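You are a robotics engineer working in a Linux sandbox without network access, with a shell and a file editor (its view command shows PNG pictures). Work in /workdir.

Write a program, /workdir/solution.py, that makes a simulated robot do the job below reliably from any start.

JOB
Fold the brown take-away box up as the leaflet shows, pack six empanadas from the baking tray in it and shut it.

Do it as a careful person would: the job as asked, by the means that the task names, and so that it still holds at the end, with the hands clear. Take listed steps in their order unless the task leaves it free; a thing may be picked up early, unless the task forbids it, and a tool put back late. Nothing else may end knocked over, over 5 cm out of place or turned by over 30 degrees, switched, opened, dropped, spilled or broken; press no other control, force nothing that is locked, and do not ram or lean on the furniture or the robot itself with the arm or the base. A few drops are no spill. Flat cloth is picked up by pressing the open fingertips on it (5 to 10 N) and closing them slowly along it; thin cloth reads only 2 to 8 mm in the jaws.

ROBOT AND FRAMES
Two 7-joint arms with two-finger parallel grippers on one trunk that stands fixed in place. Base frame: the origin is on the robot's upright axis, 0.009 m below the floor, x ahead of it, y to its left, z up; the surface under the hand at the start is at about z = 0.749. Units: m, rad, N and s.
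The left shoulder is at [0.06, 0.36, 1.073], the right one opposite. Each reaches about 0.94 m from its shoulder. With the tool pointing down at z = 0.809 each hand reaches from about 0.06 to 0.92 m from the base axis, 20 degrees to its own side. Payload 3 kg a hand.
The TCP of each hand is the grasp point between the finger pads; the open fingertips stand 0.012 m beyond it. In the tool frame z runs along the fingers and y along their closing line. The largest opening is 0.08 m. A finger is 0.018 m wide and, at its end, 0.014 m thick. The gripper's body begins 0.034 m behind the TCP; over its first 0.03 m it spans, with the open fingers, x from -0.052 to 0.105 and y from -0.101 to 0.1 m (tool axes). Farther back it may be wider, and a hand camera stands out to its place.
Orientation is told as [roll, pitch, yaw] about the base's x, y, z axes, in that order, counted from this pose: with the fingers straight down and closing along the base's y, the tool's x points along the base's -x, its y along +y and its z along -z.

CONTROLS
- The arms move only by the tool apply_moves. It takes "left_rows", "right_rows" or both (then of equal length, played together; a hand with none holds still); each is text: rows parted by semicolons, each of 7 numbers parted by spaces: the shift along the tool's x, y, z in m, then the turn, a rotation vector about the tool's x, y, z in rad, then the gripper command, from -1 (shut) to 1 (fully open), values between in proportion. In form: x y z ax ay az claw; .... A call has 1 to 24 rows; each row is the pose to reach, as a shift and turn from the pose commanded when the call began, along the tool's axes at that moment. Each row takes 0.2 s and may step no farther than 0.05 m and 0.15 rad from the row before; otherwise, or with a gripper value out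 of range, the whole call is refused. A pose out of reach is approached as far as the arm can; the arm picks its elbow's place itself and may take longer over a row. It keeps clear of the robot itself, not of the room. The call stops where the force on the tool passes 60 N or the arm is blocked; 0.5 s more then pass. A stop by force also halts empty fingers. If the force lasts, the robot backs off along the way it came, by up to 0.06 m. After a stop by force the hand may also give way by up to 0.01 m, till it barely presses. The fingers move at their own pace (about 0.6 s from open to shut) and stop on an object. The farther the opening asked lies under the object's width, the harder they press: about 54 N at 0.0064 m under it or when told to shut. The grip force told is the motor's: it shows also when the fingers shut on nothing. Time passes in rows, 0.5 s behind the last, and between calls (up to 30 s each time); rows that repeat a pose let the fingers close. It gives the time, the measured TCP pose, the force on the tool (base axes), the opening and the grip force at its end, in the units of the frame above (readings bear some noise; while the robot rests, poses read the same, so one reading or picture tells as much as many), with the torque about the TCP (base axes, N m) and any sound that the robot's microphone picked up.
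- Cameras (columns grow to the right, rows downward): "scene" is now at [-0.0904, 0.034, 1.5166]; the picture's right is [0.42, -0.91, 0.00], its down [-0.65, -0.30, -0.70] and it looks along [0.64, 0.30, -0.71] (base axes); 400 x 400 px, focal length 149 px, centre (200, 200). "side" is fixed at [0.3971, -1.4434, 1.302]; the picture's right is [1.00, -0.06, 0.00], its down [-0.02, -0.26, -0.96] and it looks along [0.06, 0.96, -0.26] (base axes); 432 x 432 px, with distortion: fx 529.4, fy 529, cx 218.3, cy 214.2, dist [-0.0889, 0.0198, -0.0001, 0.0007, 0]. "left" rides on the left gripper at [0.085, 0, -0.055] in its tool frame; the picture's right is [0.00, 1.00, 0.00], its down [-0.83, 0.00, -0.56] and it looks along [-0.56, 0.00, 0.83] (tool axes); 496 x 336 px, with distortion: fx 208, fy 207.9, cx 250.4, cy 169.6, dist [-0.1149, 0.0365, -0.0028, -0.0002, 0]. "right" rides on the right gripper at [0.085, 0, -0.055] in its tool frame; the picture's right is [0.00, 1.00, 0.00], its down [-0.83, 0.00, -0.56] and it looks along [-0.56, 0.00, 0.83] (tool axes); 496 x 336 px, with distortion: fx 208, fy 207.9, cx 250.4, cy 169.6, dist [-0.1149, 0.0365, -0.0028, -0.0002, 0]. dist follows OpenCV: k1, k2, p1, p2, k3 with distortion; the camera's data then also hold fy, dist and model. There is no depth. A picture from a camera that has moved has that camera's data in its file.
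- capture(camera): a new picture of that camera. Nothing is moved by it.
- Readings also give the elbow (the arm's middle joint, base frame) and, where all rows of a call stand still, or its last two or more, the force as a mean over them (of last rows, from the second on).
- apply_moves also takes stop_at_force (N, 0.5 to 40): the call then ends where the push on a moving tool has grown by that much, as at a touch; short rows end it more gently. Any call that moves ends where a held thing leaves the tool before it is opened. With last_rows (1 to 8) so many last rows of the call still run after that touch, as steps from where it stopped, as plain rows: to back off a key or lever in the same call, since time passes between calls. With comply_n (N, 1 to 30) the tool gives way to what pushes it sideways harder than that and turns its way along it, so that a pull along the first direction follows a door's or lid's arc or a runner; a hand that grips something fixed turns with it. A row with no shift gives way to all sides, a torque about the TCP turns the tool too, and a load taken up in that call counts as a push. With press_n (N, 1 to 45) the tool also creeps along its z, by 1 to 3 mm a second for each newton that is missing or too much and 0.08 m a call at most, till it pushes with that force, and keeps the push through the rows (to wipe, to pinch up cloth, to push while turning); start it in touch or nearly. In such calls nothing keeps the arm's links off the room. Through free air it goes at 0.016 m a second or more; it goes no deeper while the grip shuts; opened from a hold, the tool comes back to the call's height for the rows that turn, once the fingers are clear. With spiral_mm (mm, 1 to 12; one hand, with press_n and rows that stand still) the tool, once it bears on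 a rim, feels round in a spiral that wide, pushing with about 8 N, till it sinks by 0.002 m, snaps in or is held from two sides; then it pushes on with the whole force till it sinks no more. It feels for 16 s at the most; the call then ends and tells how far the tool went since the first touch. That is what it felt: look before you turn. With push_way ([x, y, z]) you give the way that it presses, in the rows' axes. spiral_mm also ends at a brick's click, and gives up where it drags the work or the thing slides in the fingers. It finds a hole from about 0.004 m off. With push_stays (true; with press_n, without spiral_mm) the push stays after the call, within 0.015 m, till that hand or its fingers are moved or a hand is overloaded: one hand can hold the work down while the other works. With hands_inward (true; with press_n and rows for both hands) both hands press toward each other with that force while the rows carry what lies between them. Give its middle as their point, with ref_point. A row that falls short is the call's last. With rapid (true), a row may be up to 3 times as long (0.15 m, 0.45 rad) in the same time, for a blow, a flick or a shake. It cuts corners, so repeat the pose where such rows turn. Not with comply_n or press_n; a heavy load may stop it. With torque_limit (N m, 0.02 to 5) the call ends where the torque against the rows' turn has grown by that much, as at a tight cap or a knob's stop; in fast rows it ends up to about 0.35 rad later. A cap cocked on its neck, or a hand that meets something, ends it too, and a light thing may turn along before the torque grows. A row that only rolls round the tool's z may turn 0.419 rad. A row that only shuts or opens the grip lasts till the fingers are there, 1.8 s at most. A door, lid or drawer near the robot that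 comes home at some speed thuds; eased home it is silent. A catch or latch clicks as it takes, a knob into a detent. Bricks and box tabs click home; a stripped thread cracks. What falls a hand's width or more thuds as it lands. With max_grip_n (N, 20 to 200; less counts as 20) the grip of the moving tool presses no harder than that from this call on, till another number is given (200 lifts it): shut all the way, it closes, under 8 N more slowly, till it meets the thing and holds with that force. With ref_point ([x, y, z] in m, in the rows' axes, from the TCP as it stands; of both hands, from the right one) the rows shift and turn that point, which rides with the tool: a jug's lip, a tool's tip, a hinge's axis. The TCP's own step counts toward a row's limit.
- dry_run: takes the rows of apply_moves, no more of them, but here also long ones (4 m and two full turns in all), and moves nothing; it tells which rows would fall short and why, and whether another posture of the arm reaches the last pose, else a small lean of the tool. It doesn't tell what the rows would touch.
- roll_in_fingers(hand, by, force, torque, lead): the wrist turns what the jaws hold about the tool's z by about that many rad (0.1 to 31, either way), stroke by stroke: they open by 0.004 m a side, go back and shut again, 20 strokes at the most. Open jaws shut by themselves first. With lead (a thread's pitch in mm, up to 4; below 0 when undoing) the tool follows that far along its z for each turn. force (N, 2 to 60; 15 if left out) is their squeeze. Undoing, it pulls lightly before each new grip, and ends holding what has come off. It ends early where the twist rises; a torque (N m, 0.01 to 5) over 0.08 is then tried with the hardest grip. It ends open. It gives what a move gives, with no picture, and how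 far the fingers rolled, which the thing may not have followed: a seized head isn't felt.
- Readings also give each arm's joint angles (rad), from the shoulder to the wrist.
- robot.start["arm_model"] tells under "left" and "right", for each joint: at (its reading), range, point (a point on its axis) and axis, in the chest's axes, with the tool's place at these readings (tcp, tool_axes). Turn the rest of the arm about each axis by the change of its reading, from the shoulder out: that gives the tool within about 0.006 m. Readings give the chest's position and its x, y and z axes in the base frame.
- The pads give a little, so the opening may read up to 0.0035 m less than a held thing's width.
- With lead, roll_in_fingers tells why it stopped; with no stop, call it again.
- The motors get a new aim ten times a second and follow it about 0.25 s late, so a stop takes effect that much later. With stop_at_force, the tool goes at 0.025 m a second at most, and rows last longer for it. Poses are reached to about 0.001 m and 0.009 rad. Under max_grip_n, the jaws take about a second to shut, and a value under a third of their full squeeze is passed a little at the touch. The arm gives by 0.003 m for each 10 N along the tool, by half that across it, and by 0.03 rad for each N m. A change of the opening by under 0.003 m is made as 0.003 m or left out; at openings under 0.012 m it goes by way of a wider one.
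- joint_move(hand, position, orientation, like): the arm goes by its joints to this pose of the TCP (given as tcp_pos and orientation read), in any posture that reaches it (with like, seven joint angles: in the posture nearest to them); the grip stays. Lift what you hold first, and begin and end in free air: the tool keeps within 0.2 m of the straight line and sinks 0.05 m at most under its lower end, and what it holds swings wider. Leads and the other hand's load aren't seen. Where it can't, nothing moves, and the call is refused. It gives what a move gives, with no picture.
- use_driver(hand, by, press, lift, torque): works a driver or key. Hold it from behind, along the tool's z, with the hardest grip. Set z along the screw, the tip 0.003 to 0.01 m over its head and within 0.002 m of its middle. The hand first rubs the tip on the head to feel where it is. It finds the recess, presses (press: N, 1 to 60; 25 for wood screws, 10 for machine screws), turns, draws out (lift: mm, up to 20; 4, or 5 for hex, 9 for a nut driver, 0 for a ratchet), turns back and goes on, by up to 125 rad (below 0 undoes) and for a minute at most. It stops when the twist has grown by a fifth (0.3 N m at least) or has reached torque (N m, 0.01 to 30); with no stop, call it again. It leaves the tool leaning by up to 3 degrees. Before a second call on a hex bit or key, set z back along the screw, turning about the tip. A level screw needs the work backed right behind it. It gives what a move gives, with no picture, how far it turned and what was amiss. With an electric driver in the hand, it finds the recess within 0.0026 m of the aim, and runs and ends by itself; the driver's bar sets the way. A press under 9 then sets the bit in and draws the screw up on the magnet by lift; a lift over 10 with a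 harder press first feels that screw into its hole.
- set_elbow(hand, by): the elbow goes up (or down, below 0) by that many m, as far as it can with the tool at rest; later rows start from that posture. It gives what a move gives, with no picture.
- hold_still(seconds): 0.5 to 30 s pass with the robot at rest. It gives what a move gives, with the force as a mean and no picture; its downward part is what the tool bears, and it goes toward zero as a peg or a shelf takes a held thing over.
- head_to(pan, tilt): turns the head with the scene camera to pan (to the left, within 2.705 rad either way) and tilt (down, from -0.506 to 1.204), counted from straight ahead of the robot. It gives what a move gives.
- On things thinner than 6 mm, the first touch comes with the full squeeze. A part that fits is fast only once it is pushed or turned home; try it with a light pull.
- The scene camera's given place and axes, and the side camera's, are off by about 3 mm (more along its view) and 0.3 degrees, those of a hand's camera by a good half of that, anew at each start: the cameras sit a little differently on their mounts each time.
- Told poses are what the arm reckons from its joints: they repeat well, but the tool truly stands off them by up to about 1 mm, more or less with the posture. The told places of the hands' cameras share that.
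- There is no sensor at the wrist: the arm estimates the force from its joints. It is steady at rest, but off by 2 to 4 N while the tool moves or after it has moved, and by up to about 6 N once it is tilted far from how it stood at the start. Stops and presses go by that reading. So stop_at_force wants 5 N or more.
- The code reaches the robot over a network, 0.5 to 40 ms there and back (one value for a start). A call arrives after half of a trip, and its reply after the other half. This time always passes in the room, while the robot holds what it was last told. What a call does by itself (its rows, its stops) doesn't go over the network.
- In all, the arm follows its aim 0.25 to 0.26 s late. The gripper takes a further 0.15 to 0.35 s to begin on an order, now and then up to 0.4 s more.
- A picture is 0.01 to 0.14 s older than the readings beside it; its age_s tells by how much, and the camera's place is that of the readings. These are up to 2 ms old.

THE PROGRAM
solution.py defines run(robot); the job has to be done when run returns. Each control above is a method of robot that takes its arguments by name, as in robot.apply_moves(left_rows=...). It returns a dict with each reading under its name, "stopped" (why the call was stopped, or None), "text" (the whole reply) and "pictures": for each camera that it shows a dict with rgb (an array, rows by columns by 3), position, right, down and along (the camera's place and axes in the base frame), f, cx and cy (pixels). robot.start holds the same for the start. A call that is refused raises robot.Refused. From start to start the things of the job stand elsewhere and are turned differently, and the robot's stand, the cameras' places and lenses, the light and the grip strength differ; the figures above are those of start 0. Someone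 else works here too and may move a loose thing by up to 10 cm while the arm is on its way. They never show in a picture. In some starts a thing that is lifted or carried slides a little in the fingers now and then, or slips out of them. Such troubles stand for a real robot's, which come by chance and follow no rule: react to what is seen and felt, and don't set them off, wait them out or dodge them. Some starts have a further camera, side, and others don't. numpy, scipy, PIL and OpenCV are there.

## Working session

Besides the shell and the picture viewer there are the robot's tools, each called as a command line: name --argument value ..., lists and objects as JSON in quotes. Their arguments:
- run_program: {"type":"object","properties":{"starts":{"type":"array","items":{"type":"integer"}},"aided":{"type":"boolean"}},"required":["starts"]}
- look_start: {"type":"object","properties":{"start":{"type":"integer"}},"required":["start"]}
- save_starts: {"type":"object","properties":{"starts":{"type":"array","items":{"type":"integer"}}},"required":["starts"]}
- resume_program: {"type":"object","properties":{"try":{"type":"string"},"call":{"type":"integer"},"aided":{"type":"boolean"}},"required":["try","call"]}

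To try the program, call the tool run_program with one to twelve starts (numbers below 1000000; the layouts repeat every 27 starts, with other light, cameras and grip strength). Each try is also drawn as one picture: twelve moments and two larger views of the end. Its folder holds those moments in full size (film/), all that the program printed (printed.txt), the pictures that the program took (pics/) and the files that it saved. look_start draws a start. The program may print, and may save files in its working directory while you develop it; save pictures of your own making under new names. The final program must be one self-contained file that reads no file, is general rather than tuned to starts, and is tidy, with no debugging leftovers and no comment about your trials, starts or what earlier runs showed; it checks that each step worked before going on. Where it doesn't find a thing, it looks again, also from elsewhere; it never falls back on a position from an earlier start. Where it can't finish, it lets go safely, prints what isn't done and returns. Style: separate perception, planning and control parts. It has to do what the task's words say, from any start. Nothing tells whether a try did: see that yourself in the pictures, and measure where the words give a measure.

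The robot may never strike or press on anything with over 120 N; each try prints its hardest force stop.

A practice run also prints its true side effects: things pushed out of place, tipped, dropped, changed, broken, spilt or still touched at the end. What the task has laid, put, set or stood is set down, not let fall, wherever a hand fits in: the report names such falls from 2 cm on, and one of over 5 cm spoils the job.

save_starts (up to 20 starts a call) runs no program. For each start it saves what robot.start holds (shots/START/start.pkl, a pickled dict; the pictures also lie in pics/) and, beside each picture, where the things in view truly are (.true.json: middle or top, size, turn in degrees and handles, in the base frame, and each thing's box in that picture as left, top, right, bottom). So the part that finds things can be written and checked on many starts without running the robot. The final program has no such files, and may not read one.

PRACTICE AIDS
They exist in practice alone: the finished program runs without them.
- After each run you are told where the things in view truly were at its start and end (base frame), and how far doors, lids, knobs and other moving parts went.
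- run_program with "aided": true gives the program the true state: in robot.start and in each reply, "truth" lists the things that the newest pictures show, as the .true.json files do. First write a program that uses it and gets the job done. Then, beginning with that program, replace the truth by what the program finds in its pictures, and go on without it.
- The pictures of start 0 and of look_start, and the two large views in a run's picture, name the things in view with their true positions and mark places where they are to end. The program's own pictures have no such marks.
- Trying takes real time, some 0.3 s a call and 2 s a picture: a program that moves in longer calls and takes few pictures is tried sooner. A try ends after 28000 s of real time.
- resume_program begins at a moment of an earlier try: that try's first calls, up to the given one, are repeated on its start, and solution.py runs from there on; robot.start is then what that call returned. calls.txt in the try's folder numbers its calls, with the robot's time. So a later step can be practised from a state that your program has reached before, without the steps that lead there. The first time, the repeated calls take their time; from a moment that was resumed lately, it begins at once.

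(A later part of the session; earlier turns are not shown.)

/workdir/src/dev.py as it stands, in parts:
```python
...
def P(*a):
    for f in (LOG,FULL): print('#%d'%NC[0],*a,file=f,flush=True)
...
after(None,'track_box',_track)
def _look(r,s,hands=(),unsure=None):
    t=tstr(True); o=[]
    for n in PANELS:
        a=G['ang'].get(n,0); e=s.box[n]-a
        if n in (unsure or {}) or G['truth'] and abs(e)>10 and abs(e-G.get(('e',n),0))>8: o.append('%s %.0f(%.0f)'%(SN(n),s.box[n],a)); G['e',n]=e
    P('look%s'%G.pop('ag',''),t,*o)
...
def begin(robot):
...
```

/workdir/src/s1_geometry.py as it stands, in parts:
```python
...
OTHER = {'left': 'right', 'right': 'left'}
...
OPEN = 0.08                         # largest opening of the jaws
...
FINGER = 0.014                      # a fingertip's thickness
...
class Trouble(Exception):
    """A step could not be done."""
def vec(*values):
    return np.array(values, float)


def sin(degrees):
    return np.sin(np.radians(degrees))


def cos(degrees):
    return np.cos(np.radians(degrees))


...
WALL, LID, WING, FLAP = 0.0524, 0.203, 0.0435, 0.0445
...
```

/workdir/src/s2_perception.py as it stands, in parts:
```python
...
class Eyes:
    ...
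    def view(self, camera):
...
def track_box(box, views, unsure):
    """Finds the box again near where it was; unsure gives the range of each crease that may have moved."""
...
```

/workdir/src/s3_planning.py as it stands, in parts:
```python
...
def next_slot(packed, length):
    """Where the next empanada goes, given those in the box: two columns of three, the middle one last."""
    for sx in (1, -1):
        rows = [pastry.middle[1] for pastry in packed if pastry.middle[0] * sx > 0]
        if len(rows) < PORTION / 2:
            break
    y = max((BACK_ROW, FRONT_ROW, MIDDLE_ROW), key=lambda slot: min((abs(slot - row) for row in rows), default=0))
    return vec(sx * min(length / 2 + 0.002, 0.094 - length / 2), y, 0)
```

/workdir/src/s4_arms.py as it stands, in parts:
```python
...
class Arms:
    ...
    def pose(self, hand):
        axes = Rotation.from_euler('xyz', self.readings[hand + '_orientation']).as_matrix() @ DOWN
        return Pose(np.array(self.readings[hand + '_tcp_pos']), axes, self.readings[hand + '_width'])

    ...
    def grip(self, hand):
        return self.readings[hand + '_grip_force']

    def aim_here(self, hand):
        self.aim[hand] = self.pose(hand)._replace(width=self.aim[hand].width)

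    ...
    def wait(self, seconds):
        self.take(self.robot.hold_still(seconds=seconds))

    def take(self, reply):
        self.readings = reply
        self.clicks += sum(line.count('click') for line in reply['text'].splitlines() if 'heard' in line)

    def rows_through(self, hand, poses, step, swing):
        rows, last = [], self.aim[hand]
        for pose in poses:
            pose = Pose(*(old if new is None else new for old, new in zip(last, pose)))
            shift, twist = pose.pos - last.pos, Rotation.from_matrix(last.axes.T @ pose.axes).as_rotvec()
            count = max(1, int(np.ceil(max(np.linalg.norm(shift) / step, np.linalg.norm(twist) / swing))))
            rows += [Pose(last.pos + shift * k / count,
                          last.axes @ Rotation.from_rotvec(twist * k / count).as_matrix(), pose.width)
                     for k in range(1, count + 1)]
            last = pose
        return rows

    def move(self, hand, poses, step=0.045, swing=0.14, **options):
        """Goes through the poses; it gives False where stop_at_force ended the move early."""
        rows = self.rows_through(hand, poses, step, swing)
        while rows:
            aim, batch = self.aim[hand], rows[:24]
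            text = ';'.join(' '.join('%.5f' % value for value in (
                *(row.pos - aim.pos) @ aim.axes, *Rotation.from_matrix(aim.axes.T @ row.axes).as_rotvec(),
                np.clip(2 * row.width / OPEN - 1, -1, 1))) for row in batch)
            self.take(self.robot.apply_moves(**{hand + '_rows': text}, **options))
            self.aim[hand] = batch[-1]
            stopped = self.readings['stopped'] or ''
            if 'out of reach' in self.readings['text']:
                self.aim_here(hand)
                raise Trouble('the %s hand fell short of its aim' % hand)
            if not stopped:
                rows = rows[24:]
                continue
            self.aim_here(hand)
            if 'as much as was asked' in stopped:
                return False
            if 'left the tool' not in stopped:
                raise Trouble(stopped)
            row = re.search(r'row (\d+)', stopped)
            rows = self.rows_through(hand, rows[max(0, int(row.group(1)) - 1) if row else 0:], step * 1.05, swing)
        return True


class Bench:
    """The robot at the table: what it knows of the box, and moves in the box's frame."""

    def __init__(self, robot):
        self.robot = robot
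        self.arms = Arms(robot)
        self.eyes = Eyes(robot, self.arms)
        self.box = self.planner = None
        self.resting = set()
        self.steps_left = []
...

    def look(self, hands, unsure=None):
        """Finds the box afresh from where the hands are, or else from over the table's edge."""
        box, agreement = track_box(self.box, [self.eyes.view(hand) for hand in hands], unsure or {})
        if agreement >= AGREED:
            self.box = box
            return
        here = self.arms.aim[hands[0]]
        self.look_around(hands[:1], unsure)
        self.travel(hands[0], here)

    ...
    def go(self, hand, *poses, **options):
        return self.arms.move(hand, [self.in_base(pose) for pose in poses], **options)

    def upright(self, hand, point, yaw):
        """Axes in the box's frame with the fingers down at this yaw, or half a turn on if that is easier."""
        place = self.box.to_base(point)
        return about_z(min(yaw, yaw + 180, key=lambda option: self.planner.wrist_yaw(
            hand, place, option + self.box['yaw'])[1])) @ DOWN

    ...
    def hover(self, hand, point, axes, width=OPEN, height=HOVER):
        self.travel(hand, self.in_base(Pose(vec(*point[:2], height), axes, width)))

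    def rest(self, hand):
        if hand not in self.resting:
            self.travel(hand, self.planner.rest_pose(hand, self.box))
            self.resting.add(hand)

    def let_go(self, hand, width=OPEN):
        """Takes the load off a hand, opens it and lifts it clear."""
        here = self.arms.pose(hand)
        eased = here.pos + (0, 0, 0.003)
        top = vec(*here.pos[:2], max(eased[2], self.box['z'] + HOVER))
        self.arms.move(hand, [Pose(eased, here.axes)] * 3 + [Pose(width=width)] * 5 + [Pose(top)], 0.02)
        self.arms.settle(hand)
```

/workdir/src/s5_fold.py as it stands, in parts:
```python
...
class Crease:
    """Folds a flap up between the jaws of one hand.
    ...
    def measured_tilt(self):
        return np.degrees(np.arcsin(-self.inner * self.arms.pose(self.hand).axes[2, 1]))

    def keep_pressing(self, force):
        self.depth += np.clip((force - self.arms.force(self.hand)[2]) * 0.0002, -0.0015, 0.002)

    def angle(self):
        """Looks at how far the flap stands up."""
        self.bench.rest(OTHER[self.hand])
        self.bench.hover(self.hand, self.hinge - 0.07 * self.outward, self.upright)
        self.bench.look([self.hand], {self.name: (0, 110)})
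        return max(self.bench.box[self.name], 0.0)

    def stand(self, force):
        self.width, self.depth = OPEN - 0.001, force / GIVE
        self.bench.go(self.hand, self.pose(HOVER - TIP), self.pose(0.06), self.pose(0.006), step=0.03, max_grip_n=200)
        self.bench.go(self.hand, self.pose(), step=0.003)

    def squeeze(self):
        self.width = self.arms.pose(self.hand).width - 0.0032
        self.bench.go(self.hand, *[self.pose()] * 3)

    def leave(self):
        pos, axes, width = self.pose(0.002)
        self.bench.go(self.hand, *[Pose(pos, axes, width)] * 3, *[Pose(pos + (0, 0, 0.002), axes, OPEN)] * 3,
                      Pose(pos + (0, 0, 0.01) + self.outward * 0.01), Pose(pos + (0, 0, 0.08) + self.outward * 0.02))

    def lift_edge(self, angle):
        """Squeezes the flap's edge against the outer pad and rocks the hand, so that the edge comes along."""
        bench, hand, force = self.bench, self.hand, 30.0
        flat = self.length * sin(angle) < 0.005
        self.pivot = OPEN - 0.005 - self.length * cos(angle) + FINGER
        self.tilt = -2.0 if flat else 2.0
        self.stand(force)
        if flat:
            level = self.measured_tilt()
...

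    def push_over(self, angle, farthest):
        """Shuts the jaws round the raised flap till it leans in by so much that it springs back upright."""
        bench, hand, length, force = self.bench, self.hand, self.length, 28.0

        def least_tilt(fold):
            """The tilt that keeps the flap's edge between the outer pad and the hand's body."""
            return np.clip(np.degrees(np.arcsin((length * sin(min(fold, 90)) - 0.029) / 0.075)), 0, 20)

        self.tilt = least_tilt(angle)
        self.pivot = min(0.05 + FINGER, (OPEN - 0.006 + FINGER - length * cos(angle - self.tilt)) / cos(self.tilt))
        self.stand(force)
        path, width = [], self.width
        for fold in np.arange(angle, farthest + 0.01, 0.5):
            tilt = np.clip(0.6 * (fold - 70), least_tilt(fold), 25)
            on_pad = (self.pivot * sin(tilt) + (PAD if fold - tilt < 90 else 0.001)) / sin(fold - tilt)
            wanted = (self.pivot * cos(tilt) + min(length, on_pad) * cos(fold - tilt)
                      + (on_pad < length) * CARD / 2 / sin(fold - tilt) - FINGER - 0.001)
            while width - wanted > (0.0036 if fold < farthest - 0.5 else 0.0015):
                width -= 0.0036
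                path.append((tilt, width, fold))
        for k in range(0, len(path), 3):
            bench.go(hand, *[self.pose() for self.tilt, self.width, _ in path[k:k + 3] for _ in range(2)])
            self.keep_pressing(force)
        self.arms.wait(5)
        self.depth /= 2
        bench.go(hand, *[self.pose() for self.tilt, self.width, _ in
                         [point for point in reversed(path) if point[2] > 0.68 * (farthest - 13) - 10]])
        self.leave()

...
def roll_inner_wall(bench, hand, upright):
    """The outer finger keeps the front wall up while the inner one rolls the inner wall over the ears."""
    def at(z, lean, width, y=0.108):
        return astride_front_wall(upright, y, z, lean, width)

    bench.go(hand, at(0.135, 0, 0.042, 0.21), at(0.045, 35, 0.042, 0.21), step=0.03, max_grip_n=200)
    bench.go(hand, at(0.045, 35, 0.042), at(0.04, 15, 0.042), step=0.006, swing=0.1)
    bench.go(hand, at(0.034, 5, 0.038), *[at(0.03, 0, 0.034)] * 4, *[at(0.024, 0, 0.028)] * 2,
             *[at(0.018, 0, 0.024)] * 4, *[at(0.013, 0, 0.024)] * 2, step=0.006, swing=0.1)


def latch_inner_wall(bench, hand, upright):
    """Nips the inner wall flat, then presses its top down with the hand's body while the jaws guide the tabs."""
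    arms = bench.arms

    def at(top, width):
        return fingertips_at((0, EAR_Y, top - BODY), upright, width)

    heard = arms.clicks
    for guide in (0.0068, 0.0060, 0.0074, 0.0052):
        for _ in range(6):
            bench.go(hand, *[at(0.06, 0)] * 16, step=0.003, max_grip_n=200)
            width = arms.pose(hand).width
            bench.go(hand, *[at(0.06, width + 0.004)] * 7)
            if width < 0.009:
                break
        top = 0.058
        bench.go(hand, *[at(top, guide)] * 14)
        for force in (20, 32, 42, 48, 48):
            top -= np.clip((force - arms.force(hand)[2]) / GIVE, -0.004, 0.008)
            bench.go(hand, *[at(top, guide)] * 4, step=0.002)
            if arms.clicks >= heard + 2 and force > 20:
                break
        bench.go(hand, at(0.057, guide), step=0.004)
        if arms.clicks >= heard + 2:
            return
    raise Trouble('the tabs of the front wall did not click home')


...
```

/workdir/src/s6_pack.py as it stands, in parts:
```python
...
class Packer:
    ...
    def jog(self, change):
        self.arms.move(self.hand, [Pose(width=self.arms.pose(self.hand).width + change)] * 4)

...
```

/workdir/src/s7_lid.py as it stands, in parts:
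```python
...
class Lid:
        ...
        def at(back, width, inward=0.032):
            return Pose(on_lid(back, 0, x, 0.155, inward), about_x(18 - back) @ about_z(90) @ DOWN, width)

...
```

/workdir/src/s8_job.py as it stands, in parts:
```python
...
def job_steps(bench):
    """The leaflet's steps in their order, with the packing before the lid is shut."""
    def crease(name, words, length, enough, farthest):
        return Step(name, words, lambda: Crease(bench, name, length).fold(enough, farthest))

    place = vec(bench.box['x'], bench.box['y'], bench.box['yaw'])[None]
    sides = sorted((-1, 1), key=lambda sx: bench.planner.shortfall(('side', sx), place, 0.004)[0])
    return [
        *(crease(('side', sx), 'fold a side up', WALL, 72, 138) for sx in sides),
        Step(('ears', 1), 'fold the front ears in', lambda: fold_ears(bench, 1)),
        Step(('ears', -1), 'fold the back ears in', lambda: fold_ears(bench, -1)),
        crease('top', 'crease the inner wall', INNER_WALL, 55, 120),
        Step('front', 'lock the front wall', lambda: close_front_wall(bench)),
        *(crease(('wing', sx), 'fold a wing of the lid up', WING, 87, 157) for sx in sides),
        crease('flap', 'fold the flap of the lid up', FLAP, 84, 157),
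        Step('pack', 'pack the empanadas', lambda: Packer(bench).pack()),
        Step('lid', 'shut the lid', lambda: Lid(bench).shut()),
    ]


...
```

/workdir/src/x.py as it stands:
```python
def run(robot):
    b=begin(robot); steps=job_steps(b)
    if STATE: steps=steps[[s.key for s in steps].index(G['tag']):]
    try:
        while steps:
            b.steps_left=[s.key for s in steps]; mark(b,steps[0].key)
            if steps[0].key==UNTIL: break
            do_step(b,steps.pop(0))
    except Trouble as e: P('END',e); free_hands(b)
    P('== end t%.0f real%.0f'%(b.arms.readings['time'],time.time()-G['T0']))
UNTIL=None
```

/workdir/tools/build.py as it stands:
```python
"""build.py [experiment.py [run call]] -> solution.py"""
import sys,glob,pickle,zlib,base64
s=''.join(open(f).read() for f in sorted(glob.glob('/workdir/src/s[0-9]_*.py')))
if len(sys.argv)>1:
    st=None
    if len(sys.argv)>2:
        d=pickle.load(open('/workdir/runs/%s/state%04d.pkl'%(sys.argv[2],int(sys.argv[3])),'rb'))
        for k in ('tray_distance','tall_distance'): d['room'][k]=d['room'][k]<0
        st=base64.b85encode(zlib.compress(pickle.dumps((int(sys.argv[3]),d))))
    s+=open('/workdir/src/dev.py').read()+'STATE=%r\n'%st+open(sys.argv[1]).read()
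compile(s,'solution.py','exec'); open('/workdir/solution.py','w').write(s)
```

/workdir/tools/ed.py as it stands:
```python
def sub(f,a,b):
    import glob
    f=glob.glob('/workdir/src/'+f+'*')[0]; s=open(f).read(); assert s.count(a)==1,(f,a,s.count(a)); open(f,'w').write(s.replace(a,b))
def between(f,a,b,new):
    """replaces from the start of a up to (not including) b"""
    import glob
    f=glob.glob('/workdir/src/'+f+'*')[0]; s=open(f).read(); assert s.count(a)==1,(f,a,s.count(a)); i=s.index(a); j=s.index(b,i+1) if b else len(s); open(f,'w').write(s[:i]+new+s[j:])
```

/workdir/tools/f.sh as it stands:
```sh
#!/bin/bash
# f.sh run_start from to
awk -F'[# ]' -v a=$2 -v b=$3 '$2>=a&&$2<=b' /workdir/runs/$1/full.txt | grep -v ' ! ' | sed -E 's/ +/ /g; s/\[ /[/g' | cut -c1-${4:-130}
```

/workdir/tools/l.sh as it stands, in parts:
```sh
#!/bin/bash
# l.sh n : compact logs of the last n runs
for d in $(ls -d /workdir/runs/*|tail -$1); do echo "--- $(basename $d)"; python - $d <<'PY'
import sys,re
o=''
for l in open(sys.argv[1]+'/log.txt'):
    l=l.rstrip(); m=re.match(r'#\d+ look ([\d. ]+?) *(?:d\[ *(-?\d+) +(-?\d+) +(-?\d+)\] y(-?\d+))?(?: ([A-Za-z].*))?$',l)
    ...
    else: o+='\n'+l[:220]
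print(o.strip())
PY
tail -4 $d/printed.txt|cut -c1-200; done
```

```bash
cd /workdir && cat > src/x2.py <<'E'
def trial(b,force,lo,hi,rate):
    self=Crease(b,('side',-1),WALL); bench,hand=b,self.hand; b.rest(OTHER[hand]); a=b.arms
    b.hover(hand,self.hinge,self.upright); b.look([hand])
    self.pivot = OPEN - 0.005 - self.length + FINGER; self.tilt=-2.0; st='stand'
    try:
        self.stand(force*0.8)
        level = self.measured_tilt()
        for lean in (1.0,) + (0.5,) * 7:
            self.tilt += lean; self.keep_pressing(force); bench.go(hand, self.pose())
            if self.measured_tilt() - level > 0.2: break
        self.tilt -= self.measured_tilt() - level + 0.7
        bench.go(hand, self.pose()); st='squeeze'
        for _ in range(8):
            self.squeeze()
            if a.grip(hand)>lo: break
        for _ in range(3):
            if a.grip(hand)>hi:
                st='ease'; self.width=a.pose(hand).width+0.003; bench.go(hand,*[self.pose()]*4)
                self.width=a.pose(hand).width-0.003-0.001*(2 if _==0 and G.get('k',9)*2<hi else 1); bench.go(hand,*[self.pose()]*4)
        st='tilt g%.0f'%a.grip(hand)
        for k in range(3):
            self.tilt+=2.5; self.keep_pressing(force); bench.go(hand,self.pose(),swing=np.radians(rate)); st+=' p%.0f/g%.0f'%(G['ang'].get(self.name,0),a.grip(hand))
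        st+=' leave'
        self.leave(); P(force,lo,hi,rate,st)
    except Trouble as e:
        P(force,lo,hi,rate,st,'FAIL',re.search(r'\d+ N',str(e))[0]); bench.let_go(hand)
def run(robot):
    b=begin(robot)
    for k in range(8):
        for v in ((28,3,11,0.9),(16,3,11,0.9),(16,3,11,2.6),(20,3,30,0.9)): trial(b,*v)
E
python tools/build.py src/x2.py
```

```text
(no output)
```

run_program --starts '[10]' --aided true

```text
start 10: the program ran to its end; ended at 636 s after 598 calls; force stops 10, the hardest at 99 N; side effects: none; picture: runs/065_start10/film.png
truly, at the start (base frame, m): brown take-away box middle [0.511, 0.181, 0.734], turned 175.0 degrees; empanada middle [0.326, 0.559, 0.749], turned -168.0 degrees; brown take-away box inside top [0.511, 0.18, 0.736], turned 175.0 degrees; empanada middle [0.338, 0.48, 0.749], turned -175.0 degrees; empanada middle [0.551, 0.592, 0.749], turned -169.0 degrees; empanada middle [0.563, 0.513, 0.749], turned -174.0 degrees; empanada middle [0.45, 0.496, 0.749], turned -170.0 degrees; empanada middle [0.439, 0.575, 0.749], turned -177.0 degrees; brown take-away box back wall middle [0.499, 0.05, 0.734], turned to -0.0 degrees (shut 90.0, open 0.0); brown take-away box lid middle [0.487, -0.077, 0.734], turned to 0.0 degrees (shut 90.0, open 0.0); brown take-away box right back ear middle [0.367, 0.062, 0.734], turned to 0.0 degrees (shut 90.0, open 0.0); baking tray middle [0.445, 0.535, 0.738], turned -82.0 degrees; brown take-away box left back ear middle [0.63, 0.038, 0.734], turned to 0.0 degrees (shut 90.0, open 0.0); brown take-away box right lid wing middle [0.364, -0.07, 0.734], turned to 0.0 degrees (shut 90.0, open 0.0); brown take-away box left lid wing middle [0.609,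 -0.092, 0.734], turned to 0.0 degrees (shut 90.0, open 0.0); brown take-away box right side middle [0.379, 0.193, 0.734], turned to 0.0 degrees (shut 90.0, open 0.0)
truly, at the end (base frame, m): brown take-away box middle [0.67, 0.153, 0.734], turned 173.0 degrees; empanada middle [0.326, 0.559, 0.749], turned -168.0 degrees; brown take-away box inside top [0.67, 0.152, 0.736], turned 173.0 degrees; empanada middle [0.338, 0.48, 0.749], turned -175.0 degrees; empanada middle [0.551, 0.592, 0.749], turned -169.0 degrees; empanada middle [0.563, 0.513, 0.749], turned -174.0 degrees; empanada middle [0.45, 0.496, 0.749], turned -170.0 degrees; empanada middle [0.439, 0.575, 0.749], turned -177.0 degrees; brown take-away box right side middle [0.539, 0.17, 0.734], turned to -0.1 degrees (shut 90.0, open 0.0); brown take-away box right front ear middle [0.555, 0.301, 0.735], turned to 0.9 degrees (shut 90.0, open 0.0); brown take-away box right back ear middle [0.522, 0.04, 0.735], turned to 0.2 degrees (shut 90.0, open 0.0); brown take-away box front wall middle [0.687, 0.284, 0.734], turned to 0.0 degrees (shut 90.0, open 0.0); brown take-away box back wall middle [0.653, 0.022, 0.734], turned to -0.0 degrees (shut 90.0, open 0.0); brown take-away box wall top middle [0.691, 0.313, 0.734], turned to -0.0 degrees (shut 90.0, open 0.0); brown take-away box inner wall middle [0.694, 0.341, 0.734], turned to 0.0 degrees (shut 90.0, open 0.0); brown take-away box right lid wing middle [0.514, -0.092, 0.735], turned to 0.0 degrees (shut 90.0, open 0.0)
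truly, parts that move: brown take-away box back wall turns from 90 (shut) to 0 (open) degrees: -0 at the start, -0 to -0 on the way, -0 at the end; brown take-away box lid turns from 90 (shut) to 0 (open) degrees: 0 at the start, 0 to 0 on the way, 0 at the end; brown take-away box right back ear turns from 90 (shut) to 0 (open) degrees: 0 at the start, 0 to 0.2 on the way, 0.2 at the end; brown take-away box left back ear turns from 90 (shut) to 0 (open) degrees: 0 at the start, 0 to 0 on the way, 0 at the end; brown take-away box right lid wing turns from 90 (shut) to 0 (open) degrees: 0 at the start, 0 to 0 on the way, 0 at the end; brown take-away box left lid wing turns from 90 (shut) to 0 (open) degrees: 0 at the start, 0 to 0 on the way, 0 at the end; brown take-away box right side turns from 90 (shut) to 0 (open) degrees: 0 at the start, -0.3 to 10 on the way, -0.1 at the end; brown take-away box inner wall turns from 90 (shut) to 0 (open) degrees: -0 at the start, -0 to -0 on the way, 0 at the end
```

```bash
cd /workdir && grep -v -E "look| ! " $(ls -d runs/*|tail -1)/log.txt | sort -k2,5 -s
```

```text
#39 16 3 11 0.9 squeeze FAIL 71 N
#107 16 3 11 0.9 squeeze FAIL 81 N
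#181 16 3 11 0.9 squeeze FAIL 76 N
#257 16 3 11 0.9 squeeze FAIL 60 N
#329 16 3 11 0.9 squeeze FAIL 65 N
#400 16 3 11 0.9 squeeze FAIL 60 N
#478 16 3 11 0.9 tilt g4 p2/g3 p6/g3 p8/g2 leave
#556 16 3 11 0.9 tilt g2 p2/g2 p6/g0 p0/g0 leave
#56 16 3 11 2.6 squeeze FAIL 68 N
#128 16 3 11 2.6 tilt g3 p3/g1 p6/g0 p0/g0 leave
#202 16 3 11 2.6 tilt g4 p3/g4 p6/g3 p10/g2 leave
#275 16 3 11 2.6 tilt g7 p2/g5 p6/g4 p9/g2 leave
#345 16 3 11 2.6 squeeze FAIL 99 N
#422 16 3 11 2.6 tilt g1 p2/g0 p5/g0 p0/g0 leave
#500 16 3 11 2.6 tilt g4 p2/g1 p5/g2 p8/g1 leave
#580 16 3 11 2.6 tilt g0 p3/g0 p5/g0 p1/g0 leave
#75 20 3 30 0.9 tilt g7 p3/g5 p6/g3 p9/g2 leave
#146 20 3 30 0.9 tilt g9 p3/g2 p6/g2 p10/g1 leave
#220 20 3 30 0.9 tilt g7 p3/g6 p6/g6 p10/g4 leave
#293 20 3 30 0.9 tilt g11 p2/g5 p6/g3 p9/g2 leave
#361 20 3 30 0.9 squeeze FAIL 64 N
#438 20 3 30 0.9 tilt g4 p3/g4 p6/g2 p9/g2 leave
#518 20 3 30 0.9 tilt g11 p2/g2 p6/g2 p9/g1 leave
#598 20 3 30 0.9 tilt g4 p3/g3 p6/g2 p9/g1 leave
#29 28 3 11 0.9 tilt g8 p2/g7 p5/g6 p9/g6 leave
#93 28 3 11 0.9 tilt g10 p2/g10 p6/g10 p9/g8 leave
#164 28 3 11 0.9 tilt g9 p2/g9 p6/g8 p9/g7 leave
#240 28 3 11 0.9 tilt g10 p2/g9 p5/g8 p9/g7 leave
#313 28 3 11 0.9 tilt g10 p2/g9 p5/g8 p9/g7 leave
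#383 28 3 11 0.9 tilt g8 p3/g7 p6/g6 p10/g5 leave
#454 28 3 11 0.9 tilt g5 p3/g4 p6/g3 p10/g2 leave
#534 28 3 11 0.9 ease FAIL 60 N
#8 survey [0.5108 0.1826 0.7326] yaw-5 scale 1.0000 d[ 0 -2  0] y0 {'left': 2, 'right': 2}
```

```bash
cd /workdir && for n in 39 107 181 345 361 534 93 202; do tools/f.sh 065_start10 $((n-(n==93||n==202?9:3))) $n 100 | grep -E "squeeze:|trial:" | awk '{ $2=substr($2,1,2); print }'; echo; done
```

```text
#36 tr l[-123 1 14] t1.3 F[-3 5 16] w80.0/79.0 g0 d[1 -1 0] y-0
#37 sq l[-122 0 14] t1.4 F[-2 3 16] w76.7/76.8 g0 d[0 -1 0] y-0
#38 sq l[-121 0 14] t1.4 F[-5 3 17] w73.7/73.5 g0 d[1 -1 0] y-0
#39 sq l[-119 1 14] t1.6 F[0 2 1] w70.7/70.5 g0 d[6 -1 0] y-0

#104 tr l[-123 0 14] t1.2 F[-4 2 19] w79.6/79.0 g0
#105 sq l[-122 0 14] t1.3 F[-5 2 17] w76.3/76.4 g0 d[0 1 0] y0
#106 sq l[-122 0 14] t1.3 F[-8 3 19] w73.6/73.1 g2 d[1 0 0] y0
#107 sq l[-120 0 14] t1.6 F[-1 -1 -1] w70.6/70.4 g0 d[5 0 0] y-1

#178 sq l[-122 1 14] t1.3 F[-9 3 20] w73.3/73.2 g0 d[2 0 0] y-0
#179 sq l[-120 1 14] t1.3 F[-9 2 20] w70.5/70.1 g1 d[5 0 0] y-0 E-+=1
#180 sq l[-119 0 14] t1.4 F[-10 1 20] w67.7/67.3 g2 d[7 -1 0] y-0
#181 sq l[-117 0 14] t1.5 F[-2 -1 1] w64.6/64.5 g0 d[11 -1 0] y-0

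#342 sq l[-122 0 14] t1.3 F[-5 2 19] w76.0/76.4 g0
#343 sq l[-121 0 14] t1.3 F[-7 2 16] w73.3/72.8 g1 d[2 1 0] y0
#344 sq l[-120 1 14] t1.4 F[-9 1 18] w70.3/70.1 g0 d[5 1 0] y0
#345 sq l[-120 0 14] t1.6 F[0 1 3] w67.2/67.1 g0 d[7 0 0] y0

#358 tr l[-123 0 14] t1.2 F[-4 1 19] w80.0/79.0 g0 d[2 0 0] y0
#359 sq l[-122 0 14] t1.2 F[-6 1 19] w76.4/76.8 g0 d[1 0 0] y0
#360 sq l[-121 0 14] t1.3 F[-7 3 19] w73.8/73.2 g3 d[2 0 0] y0
#361 sq l[-119 1 14] t1.5 F[1 -1 0] w70.9/70.6 g0 d[6 1 0] y0

#531 sq l[-121 0 13] t1.2 F[-10 3 27] w76.6/76.5 g0 d[1 -1 0] y0
#532 sq l[-120 0 13] t1.2 F[-14 3 28] w76.0/73.4 g16
#533 tr l[-121 0 13] t1.2 F[-5 2 25] w78.7/79.0 g0 d[2 -1 0] y0
#534 tr l[-120 0 14] t1.5 F[-1 0 0] w74.7/74.7 g0 d[3 0 0] y0

#84 tr l[-123 0 14] t1.2 F[-4 1 21] w79.3/79.0 g0
#85 tr l[-123 0 14] t1.2 F[-6 2 24] w79.2/79.0 g0
#86 tr l[-123 0 14] t1.1 F[-7 2 22] w79.2/79.0 g0
#87 tr l[-123 0 14] t1.2 F[-5 2 29] w79.6/79.0 g0
#88 sq l[-122 0 14] t1.2 F[-5 1 28] w75.9/76.4 g0
#89 sq l[-121 0 14] t1.2 F[-11 2 30] w74.4/72.7 g10
#90 tr l[-121 0 15] t-0.4 F[-9 1 21] w74.4/72.7 g10 S-=2
#91 tr l[-120 0 16] t-2.7 F[-11 0 23] w74.4/72.7 g10 S-=6
#92 tr l[-119 0 18] t-4.8 F[-13 1 25] w74.1/72.7 g8 S-=9

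#193 tr l[-122 0 14] t0.4 F[-4 4 16] w79.3/79.0 g0
#194 tr l[-123 0 14] t1.3 F[0 4 20] w79.6/79.0 g0
#195 sq l[-122 0 14] t1.3 F[-4 2 19] w76.4/76.4 g0 d[0 0 0] y0
#196 sq l[-121 0 14] t1.3 F[-10 3 21] w75.1/73.2 g12
#197 tr l[-121 0 14] t1.3 F[1 2 19] w77.7/78.1 g0 d[1 0 0] y0
#198 tr l[-121 0 14] t1.3 F[-4 1 19] w74.4/73.7 g4 d[2 1 0] y0
#199 tr l[-120 0 15] t-0.7 F[-3 3 13] w74.4/73.7 g4 S-=3
#200 tr l[-119 0 17] t-3.1 F[-4 2 14] w74.1/73.7 g3 S-=6
#201 tr l[-119 0 19] t-5.3 F[-4 2 13] w74.0/73.7 g2 S-=10
```

```bash
cd /workdir && for r in 051_start10 051_start21 046_start7; do echo == $r; grep -E "raise_fro|roll_inne|latch_inn|SAY|heard" runs/$r/full.txt | grep -v "stopped in" | sed -E 's/ +/ /g; s/\[ /[/g; s/d\[[^]]*\] y-?[0-9]+//' | awk '{ $2=substr($2,1,4); print }' | cut -c1-110 | head -$([ $r = 051_start10 ] && echo 16 || echo 26); done
```

```text
== 051_start10
#144 SAY Trying again to fold a side up: a flap does not stay up
#450 rais l[0 164 35] t0.2 F[1 -3 1] w69.9/70.0 g0
#452 rais l[0 101 92] t13.9 F[-1 3 8] w2.3/0.0 g22 inn=22 top=-2 fro=86
#453 rais l[0 101 92] t13.8 F[-2 3 8] w2.3/0.0 g21
#454 rais l[0 138 79] t7.7 F[1 -2 2] w2.3/0.0 g21 inn=49 top=-1 fro=49
#455 rais l[0 138 78] t7.7 F[-1 -2 2] w40.4/40.0 g0 fro=46
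#456 rais l[0 131 128] t7.7 F[0 -1 0] w40.4/40.0 g0
#457 roll l[0 200 67] t-34.7 F[-1 -1 2] w40.4/42.0 g0
#458 roll l[1 94 67] t-16.0 F[-12 9 37] w40.6/42.0 g0 top=7 inn=78 fro=92 E++=101 E-+=103
#459 roll l[3 90 69] t-10.9 F[1 -4 6] w34.5/24.0 g1 inn=86 top=5 fro=91 E++=99 E-+=95
#471 roll l[1 199 67] t-34.5 F[-1 1 1] w41.9/42.0 g0
#472 roll l[1 92 61] t-15.1 F[-4 9 13] w41.7/42.0 g0 top=7 inn=93 fro=91 E++=91 E-+=91
#473 roll l[4 89 55] t-0.8 F[0 2 3] w41.9/24.0 g0 inn=108 top=9
#485 roll l[1 200 66] t-35.1 F[-1 0 3] w41.9/42.0 g0
#486 roll l[1 92 59] t-15.2 F[-3 4 10] w41.7/42.0 g0 top=6 inn=95 fro=91 E++=91 E-+=92
#487 roll l[3 93 48] t-0.9 F[0 -1 4] w25.0/24.0 g14 inn=115 top=23 fro=90 E++=90 E-+=90
== 051_start21
#373 rais l[0 164 34] t0.2 F[0 0 1] w70.0/70.0 g0
#375 rais l[0 102 89] t13.8 F[2 4 0] w2.4/0.0 g23 t2 inn=-6 top=27 bac=2 fro=82
#376 rais l[0 102 89] t13.7 F[2 3 0] w2.4/0.0 g22 t2
#377 rais l[0 138 79] t7.9 F[-1 -1 0] w2.4/0.0 g22 t3 inn=5 top=49 fro=42 lid=1
#378 rais l[-1 138 78] t7.9 F[-1 -1 0] w40.3/40.0 g0 bac=-0 lid=0
#379 rais l[0 131 128] t7.9 F[0 -1 -1] w40.3/40.0 g0
#380 roll l[0 200 67] t-34.7 F[0 0 1] w40.3/42.0 g0
#381 roll l[0 90 58] t-15.1 F[-2 -1 6] w41.3/42.0 g1 top=76 inn=20 fro=90 E-+=110 E++=118
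#382 roll l[2 87 62] t-2.7 F[0 2 7] w47.9/24.0 g0 top=73 inn=26 fro=91 E-+=105 E++=117
#394 roll l[0 199 68] t-34.8 F[0 0 -2] w42.0/42.0 g0
#395 roll l[0 89 59] t-15.3 F[-1 1 2] w42.0/42.0 g0 top=73 inn=22 fro=90 E-+=99 E++=106
#396 roll l[-1 94 27] t0.2 F[0 -2 4] w22.7/24.0 g0 inn=60 fro=90 top=99 E-+=90 E++=90
#397 latc l[-1 99 27] t-1.1 F[0 -7 1] w14.7/0.0 g24 inn=90 top=79
#398 latc l[-1 100 28] t-1.5 F[0 0 -1] w18.5/18.7 g0 inn=99 top=74
#399 latc l[-1 102 28] t-1.4 F[0 3 -1] w8.4/0.0 g23 inn=108 top=71
#400 latc l[-1 100 28] t-1.4 F[0 1 -2] w12.6/12.4 g1
#401 latc l[-1 102 25] t-0.1 F[0 -2 1] w8.8/6.8 g4
#402 latc l[0 101 22] t0.0 F[-2 -2 14] w9.1/6.8 g7
#403 latc l[0 101 22] t-0.1 F[-8 1 37] w9.1/6.8 g7
#404 latc l[0 101 22] t-0.1 F[-10 2 42] w9.1/6.8 g7
#405 latc l[0 101 22] t-0.1 F[-12 3 50] w9.1/6.8 g6
#406 latc l[0 101 22] t-0.2 F[-11 2 47] w9.1/6.8 g7
#407 latc l[0 102 23] t0.0 F[2 -3 -2] w8.8/6.8 g7
#408 latc l[0 102 25] t0.1 F[2 -3 -3] w7.7/0.0 g24 t1 top=72 bac=-1 lid=1
#409 latc l[0 102 25] t0.2 F[0 1 -2] w11.9/11.7 g0 inn=101 top=78 lid=0
#410 latc l[-1 102 24] t0.2 F[0 -2 -1] w8.0/6.0 g5 top=79
== 046_start7
#273 rais l[0 164 35] t-0.1 F[1 -1 -2] w69.8/70.0 g0
#275 rais l[0 102 89] t13.5 F[2 3 -2] w2.5/0.0 g23 t1 inn=-12 top=33 fro=82 E-+=87
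#276 rais l[0 102 89] t13.4 F[2 3 -2] w2.5/0.0 g23
#277 rais l[0 139 79] t7.4 F[1 -1 -1] w2.5/0.0 g23 t1 inn=2 top=50 bac=1 fro=44
#278 rais l[0 139 79] t7.4 F[2 -1 -1] w40.3/40.0 g0 bac=-0
#279 rais l[0 132 128] t7.4 F[2 -1 -1] w40.3/40.0 g0
#280 roll l[0 200 67] t-34.8 F[1 0 0] w40.3/42.0 g0
#281 roll l[0 91 63] t-15.4 F[-3 3 11] w40.3/42.0 g1 top=62 inn=20 fro=93 E-+=117 E++=113
#282 roll l[0 95 32] t-0.2 F[1 0 1] w22.0/15.0 g1 inn=64 fro=90 top=92 E-+=90 E++=90
#283 roll l[1 101 31] t0.0 F[1 -1 -2] w15.5/15.0 g0 inn=107 top=71
#284 roll l[1 100 27] t-0.3 F[1 0 -2] w15.5/15.0 g0
#285 roll l[0 105 26] t-0.3 F[0 1 -2] w7.9/0.0 g22 inn=108
#286 roll l[0 105 26] t-0.3 F[0 0 0] w7.6/0.0 g56
#287 latc l[0 103 24] t-0.4 F[0 2 2] w12.2/11.5 g4 inn=100 top=73
#288 latc l[1 101 19] t-0.5 F[-3 3 15] w12.6/11.5 g5
#289 latc l[0 102 20] t-0.3 F[2 -1 -1] w12.6/11.5 g5
#290 latc l[0 103 20] t0.0 F[1 1 -1] w10.4/8.1 g19 inn=105 top=71
#291 latc l[1 102 19] t-0.1 F[-1 3 7] w10.4/8.1 g18
#292 latc l[1 102 19] t-0.1 F[-2 4 16] w10.4/8.1 g18
#293 latc l[1 102 19] t-0.2 F[-3 5 20] w10.4/8.1 g17 inn=105
#294 latc l[2 101 19] t-0.2 F[-4 6 27] w10.1/8.1 g17
#295 latc l[3 101 19] t-0.3 F[-4 6 33] w10.1/8.1 g17
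#296 latc l[3 100 19] t-0.3 F[-6 8 40] w10.1/8.1 g16
#297 latc l[0 103 23] t-0.5 F[1 0 -1] w11.5/11.5 g1
#298 latc l[1 101 18] t-0.4 F[-2 0 14] w11.5/11.5 g0 inn=92 top=87
#298 ! latch_inner_wall 1041 heard: click, click
```

```bash
cd /workdir
cat > /tmp/e.py <<'E'
exec(open('/workdir/tools/ed.py').read())
between('s4','    def move(self, hand, poses','class Bench:','''    def move(self, hand, poses, step=0.045, swing=0.14, **options):
        """Goes through the poses; it gives False where stop_at_force ended the move early."""
        return self.move_together({hand: poses}, step, swing, **options)

    def rows_text(self, hand, rows):
        aim = self.aim[hand]
        return ';'.join(' '.join('%.5f' % value for value in (
            *(row.pos - aim.pos) @ aim.axes, *Rotation.from_matrix(aim.axes.T @ row.axes).as_rotvec(),
            np.clip(2 * row.width / OPEN - 1, -1, 1))) for row in rows)

    def move_together(self, paths, step=0.045, swing=0.14, **options):
        while any(paths.values()):
            paths = {hand: self.rows_through(hand, poses, step, swing) for hand, poses in paths.items()}
            count = min(24, max(map(len, paths.values())))
            batches = {hand: (rows + (rows[-1:] or [self.aim[hand]]) * count)[:count] for hand, rows in paths.items()}
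            texts = {hand + '_rows': self.rows_text(hand, rows) for hand, rows in batches.items()}
            self.take(self.robot.apply_moves(**texts, **options))
            stopped = self.readings['stopped'] or ''
            if 'out of reach' in self.readings['text']:
                stopped = 'a hand fell short of its aim'
            for hand, rows in batches.items():
                self.aim[hand] = rows[-1]
                if stopped:
                    self.aim_here(hand)
            if 'as much as was asked' in stopped:
                return False
            if 'left the tool' in stopped:
                row = re.search(r'row (\\d+)', stopped)
                count = max(0, int(row.group(1)) - 1) if row else 0
            elif stopped:
                raise Trouble(stopped)
            paths = {hand: rows[count:] for hand, rows in paths.items()}
        return True


''')
sub('s4',"count = max(1, int(np.ceil(max(np.linalg.norm(shift) / step, np.linalg.norm(twist) / swing))))","count = max(1, int(max(np.linalg.norm(shift) / step, np.linalg.norm(twist) / swing) + 0.99))")
sub('s4','''    def look(self, hands, unsure=None):''','''    def look(self, hands, unsure=None, earlier=()):''')
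sub('s4','''track_box(self.box, [self.eyes.view(hand) for hand in hands], unsure or {})''','''track_box(self.box, [*earlier, *map(self.eyes.view, hands)], unsure or {})''')
sub('s4','''    def upright(self, hand, point, yaw):''','''    def go_together(self, paths, **options):
        self.arms.move_together({hand: list(map(self.in_base, poses)) for hand, poses in paths.items()}, **options)

    def upright(self, hand, point, yaw):''')
sub('dev','def _look(r,s,hands=(),unsure=None):','def _look(r,s,hands=(),unsure=None,earlier=()):')
between('s5','    def angle(self):','    def stand(','''    def angle(self):
        """Looks from both sides at how far the flap stands up."""
        bench = self.bench
        bench.rest(OTHER[self.hand])
        bench.hover(self.hand, self.hinge - 0.08 * self.outward, self.upright)
        inside = bench.eyes.view(self.hand)
        bench.hover(self.hand, self.hinge + 0.01 * self.outward, self.upright)
        bench.look([self.hand], {self.name: (0, 110)}, [inside])
        return max(bench.box[self.name], 0.0)

''')
between('s5','    def squeeze(self):','    def leave(','''    def jog(self, change=-0.0021):
        self.width = min(self.arms.pose(self.hand).width + change, OPEN)
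        self.bench.go(self.hand, *[self.pose()] * 3)

''')
between('s5','    def lift_edge(self, angle):','    def push_over(','''    def stand_on_both_fingers(self, force):
        """Rocks the hand till the inner finger bears most of the load with the outer one still on the table."""
        level = self.measured_tilt()
        for lean in (1.5,) + (0.5,) * 7:
            self.tilt += lean
            self.keep_pressing(force)
            self.bench.go(self.hand, self.pose())
            if self.measured_tilt() - level > 0.2:
                break
        self.tilt -= self.measured_tilt() - level + 0.7
        self.bench.go(self.hand, self.pose())

    def grip_edge(self):
        """Takes the edge lightly; a hard squeeze would shoot the blank out from under the inner finger."""
        for ease in (0.004, 0.005, 0):
            for _ in range(8):
                self.jog()
                if self.arms.grip(self.hand) > 4:
                    break
            if self.arms.grip(self.hand) < 13.5 or not ease:
                return
            self.jog(ease)

    def lift_edge(self, angle):
        """Squeezes the flap's edge against the outer pad and rocks the hand, so that the edge comes along."""
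        bench, hand, force = self.bench, self.hand, 30.0
        flat = self.length * sin(angle) < 0.005
        self.pivot = OPEN - 0.005 - self.length * cos(angle) + FINGER
        self.tilt = -2.0 if flat else 2.0
        self.stand(force - 4)
        if flat:
            self.stand_on_both_fingers(force)
        self.grip_edge()
        while self.tilt < 33 and self.arms.grip(hand) > 2:
            self.tilt += 3
            self.keep_pressing(force)
            bench.go(hand, self.pose(), swing=0.02)
            for _ in range(2):
                if self.arms.grip(hand) < 3 + 0.3 * self.tilt:
                    self.jog()
        if self.arms.grip(hand) > 2:
            self.arms.wait(3)
        self.leave()

''')
between('s5','    bench.go(hand, at(0.045, 35, 0.042), at(0.04, 15','def latch_inner_wall','''    bench.go(hand, at(0.045, 35, 0.042), step=0.006)
    stages = ((0.047, 25, 0.032), (0.042, 12, 0.032), (0.035, 4, 0.032), (0.029, 0, 0.028),
              (0.023, 0, 0.024), (0.018, 0, 0.024), (0.013, 0, 0.024))
    for (z, lean, _), stage in zip(stages, stages[1:]):
        for ease in (0.0, 0.004, 0.008):    # easing off frees ears that are caught under the wall
            bench.go(hand, *[at(z + ease, lean, stage[2])] * 5, at(*stage), step=0.002, swing=0.06)
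            if bench.arms.force(hand)[2] < 22:
                break


''')
sub('s8',"'fold a wing of the lid up', WING, 87, 157)","'fold a wing of the lid up', WING, 48, 102)")
sub('s8',"FLAP, 84, 157)","FLAP, 74, 140)")
sub('s3',"return vec(sx * min(length / 2 + 0.002, 0.094 - length / 2), y, 0)","return vec(sx * min(length / 2 + 0.003, 0.097 - length / 2), y, 0)")
E
python /tmp/e.py; sed -i "s/^UNTIL=.*/UNTIL='pack'/" src/x.py; python tools/build.py src/x.py 051_start10 442
```

```text
(no output)
```

resume_program --try "051_start10" --call 442 --aided true

```text
start 10: the program ran to its end; ended at 825 s after 95 calls; force stops 15, the hardest at 163 N; side effects: none; picture: runs/066_start10/film.png
truly, at the start (base frame, m): brown take-away box middle [0.511, 0.181, 0.734], turned 175.0 degrees; empanada middle [0.326, 0.559, 0.749], turned -168.0 degrees; brown take-away box inside top [0.511, 0.18, 0.736], turned 175.0 degrees; empanada middle [0.338, 0.48, 0.749], turned -175.0 degrees; empanada middle [0.551, 0.592, 0.749], turned -169.0 degrees; empanada middle [0.563, 0.513, 0.749], turned -174.0 degrees; empanada middle [0.45, 0.496, 0.749], turned -170.0 degrees; empanada middle [0.439, 0.575, 0.749], turned -177.0 degrees; brown take-away box back wall middle [0.499, 0.05, 0.734], turned to -0.0 degrees (shut 90.0, open 0.0); brown take-away box lid middle [0.487, -0.077, 0.734], turned to 0.0 degrees (shut 90.0, open 0.0); brown take-away box right back ear middle [0.367, 0.062, 0.734], turned to 0.0 degrees (shut 90.0, open 0.0); baking tray middle [0.445, 0.535, 0.738], turned -82.0 degrees; brown take-away box left back ear middle [0.63, 0.038, 0.734], turned to 0.0 degrees (shut 90.0, open 0.0); brown take-away box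 right lid wing middle [0.364, -0.07, 0.734], turned to 0.0 degrees (shut 90.0, open 0.0); brown take-away box left lid wing middle [0.609, -0.092, 0.734], turned to 0.0 degrees (shut 90.0, open 0.0); brown take-away box right side middle [0.379, 0.193, 0.734], turned to 0.0 degrees (shut 90.0, open 0.0)
truly, at the end (base frame, m): brown take-away box middle [0.47, 0.136, 0.734], turned -177.0 degrees; empanada middle [0.326, 0.559, 0.749], turned -168.0 degrees; brown take-away box inside top [0.471, 0.134, 0.736], turned -177.0 degrees; empanada middle [0.338, 0.48, 0.749], turned -175.0 degrees; empanada middle [0.551, 0.592, 0.749], turned -169.0 degrees; empanada middle [0.563, 0.513, 0.749], turned -174.0 degrees; empanada middle [0.45, 0.496, 0.749], turned -170.0 degrees; empanada middle [0.439, 0.575, 0.749], turned -177.0 degrees; brown take-away box right side middle [0.361, 0.131, 0.761], turned to 83.7 degrees (shut 90.0, open 0.0); brown take-away box right back ear middle [0.395, 0.029, 0.764], turned to 88.5 degrees (shut 90.0, open 0.0); brown take-away box inner wall middle [0.465, 0.248, 0.789], turned to 69.3 degrees (shut 90.0, open 0.0); brown take-away box right front ear middle [0.386, 0.236, 0.764], turned to 87.2 degrees (shut 90.0, open 0.0); brown take-away box right lid wing middle [0.359, -0.133, 0.735], turned to 0.2 degrees (shut 90.0, open 0.0); brown take-away box lid middle [0.482, -0.123, 0.734], turned to 0.0 degrees (shut 90.0, open 0.0); brown take-away box wall top middle [0.464, 0.273, 0.779], turned to 42.3 degrees (shut 90.0, open 0.0); brown take-away box back wall middle [0.477, 0.004, 0.734], turned to -0.0 degrees (shut 90.0, open 0.0)
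truly, parts that move: brown take-away box back wall turns from 90 (shut) to 0 (open) degrees: -0 at the start, -0.8 to 0.2 on the way, -0 at the end; brown take-away box lid turns from 90 (shut) to 0 (open) degrees: 0 at the start, 0 to 1.2 on the way, 0 at the end; brown take-away box right back ear turns from 90 (shut) to 0 (open) degrees: 0 at the start, -15 to 154.3 on the way, 88.5 at the end; brown take-away box left back ear turns from 90 (shut) to 0 (open) degrees: 0 at the start, -3.5 to 155.6 on the way, 89.5 at the end; brown take-away box right lid wing turns from 90 (shut) to 0 (open) degrees: 0 at the start, 0 to 0.2 on the way, 0.2 at the end; brown take-away box left lid wing turns from 90 (shut) to 0 (open) degrees: 0 at the start, 0 to 0.8 on the way, 0.8 at the end; brown take-away box right side turns from 90 (shut) to 0 (open) degrees: 0 at the start, 0 to 143.2 on the way, 83.7 at the end; brown take-away box inner wall turns from 90 (shut) to 0 (open) degrees: -0 at the start, -0 to 133.9 on the way, 69.3 at the end
```

```bash
cd /workdir && tools/l.sh 1; grep -E "roll_inne|latch_inn" $(ls -d runs/*|tail -1)/full.txt | grep -v "stopped in" | sed -E 's/ +/ /g; s/\[ /[/g; s/d\[[^]]*\] y-?[0-9]+//' | awk '{ $2=substr($2,1,4); print }' | cut -c1-110 | head -40
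```

```text
--- 066_start10
|#442front
#443 ! move_together 817 stops so far: 13, the hardest at 163 N top 77(1) inn 0(78);
#468 ! move_together 817 stopped in row 7 (left hand): the held thing left the tool;
#469 ! move_together 817 stopped in row 1 (left hand): the held thing left the tool;
#472 ! move_together 817 stopped in row 5 (left hand): the held thing left the tool;
#495 ! move_together 817 stopped in row 4 (left hand): the held thing left the tool;
#511 SAY Trying again to lock the front wall: the tabs of the front wall did not click home
#523 ! move_together 817 stopped in row 12 (left hand): F passed its limit at 74 N  (hand on the other arm); the comm stops so far: 14, the hardest at 163 N
#523 TROUBLE in look_around stopped in row 12 (left hand): the force on the tool passed
#523 SAY Trying again to lock the front wall: stopped in row 12 (left hand): the force on the tool passed its limit at 74 N (the readings are from af
#535 ! move_together 817 stopped in row 12 (left hand): F passed its limit at 76 N  (hand on the other arm); the comm stops so far: 15, the hardest at 163 N
#535 TROUBLE in look_around stopped in row 12 (left hand): the force on the tool passed
#535 END stopped in row 12 (left hand): the force on the tool passed its limit at 76 N (the readings are from after the stop) (hand on the other arm); the commanded pose is now the measured one |#537 end t825 real710
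```

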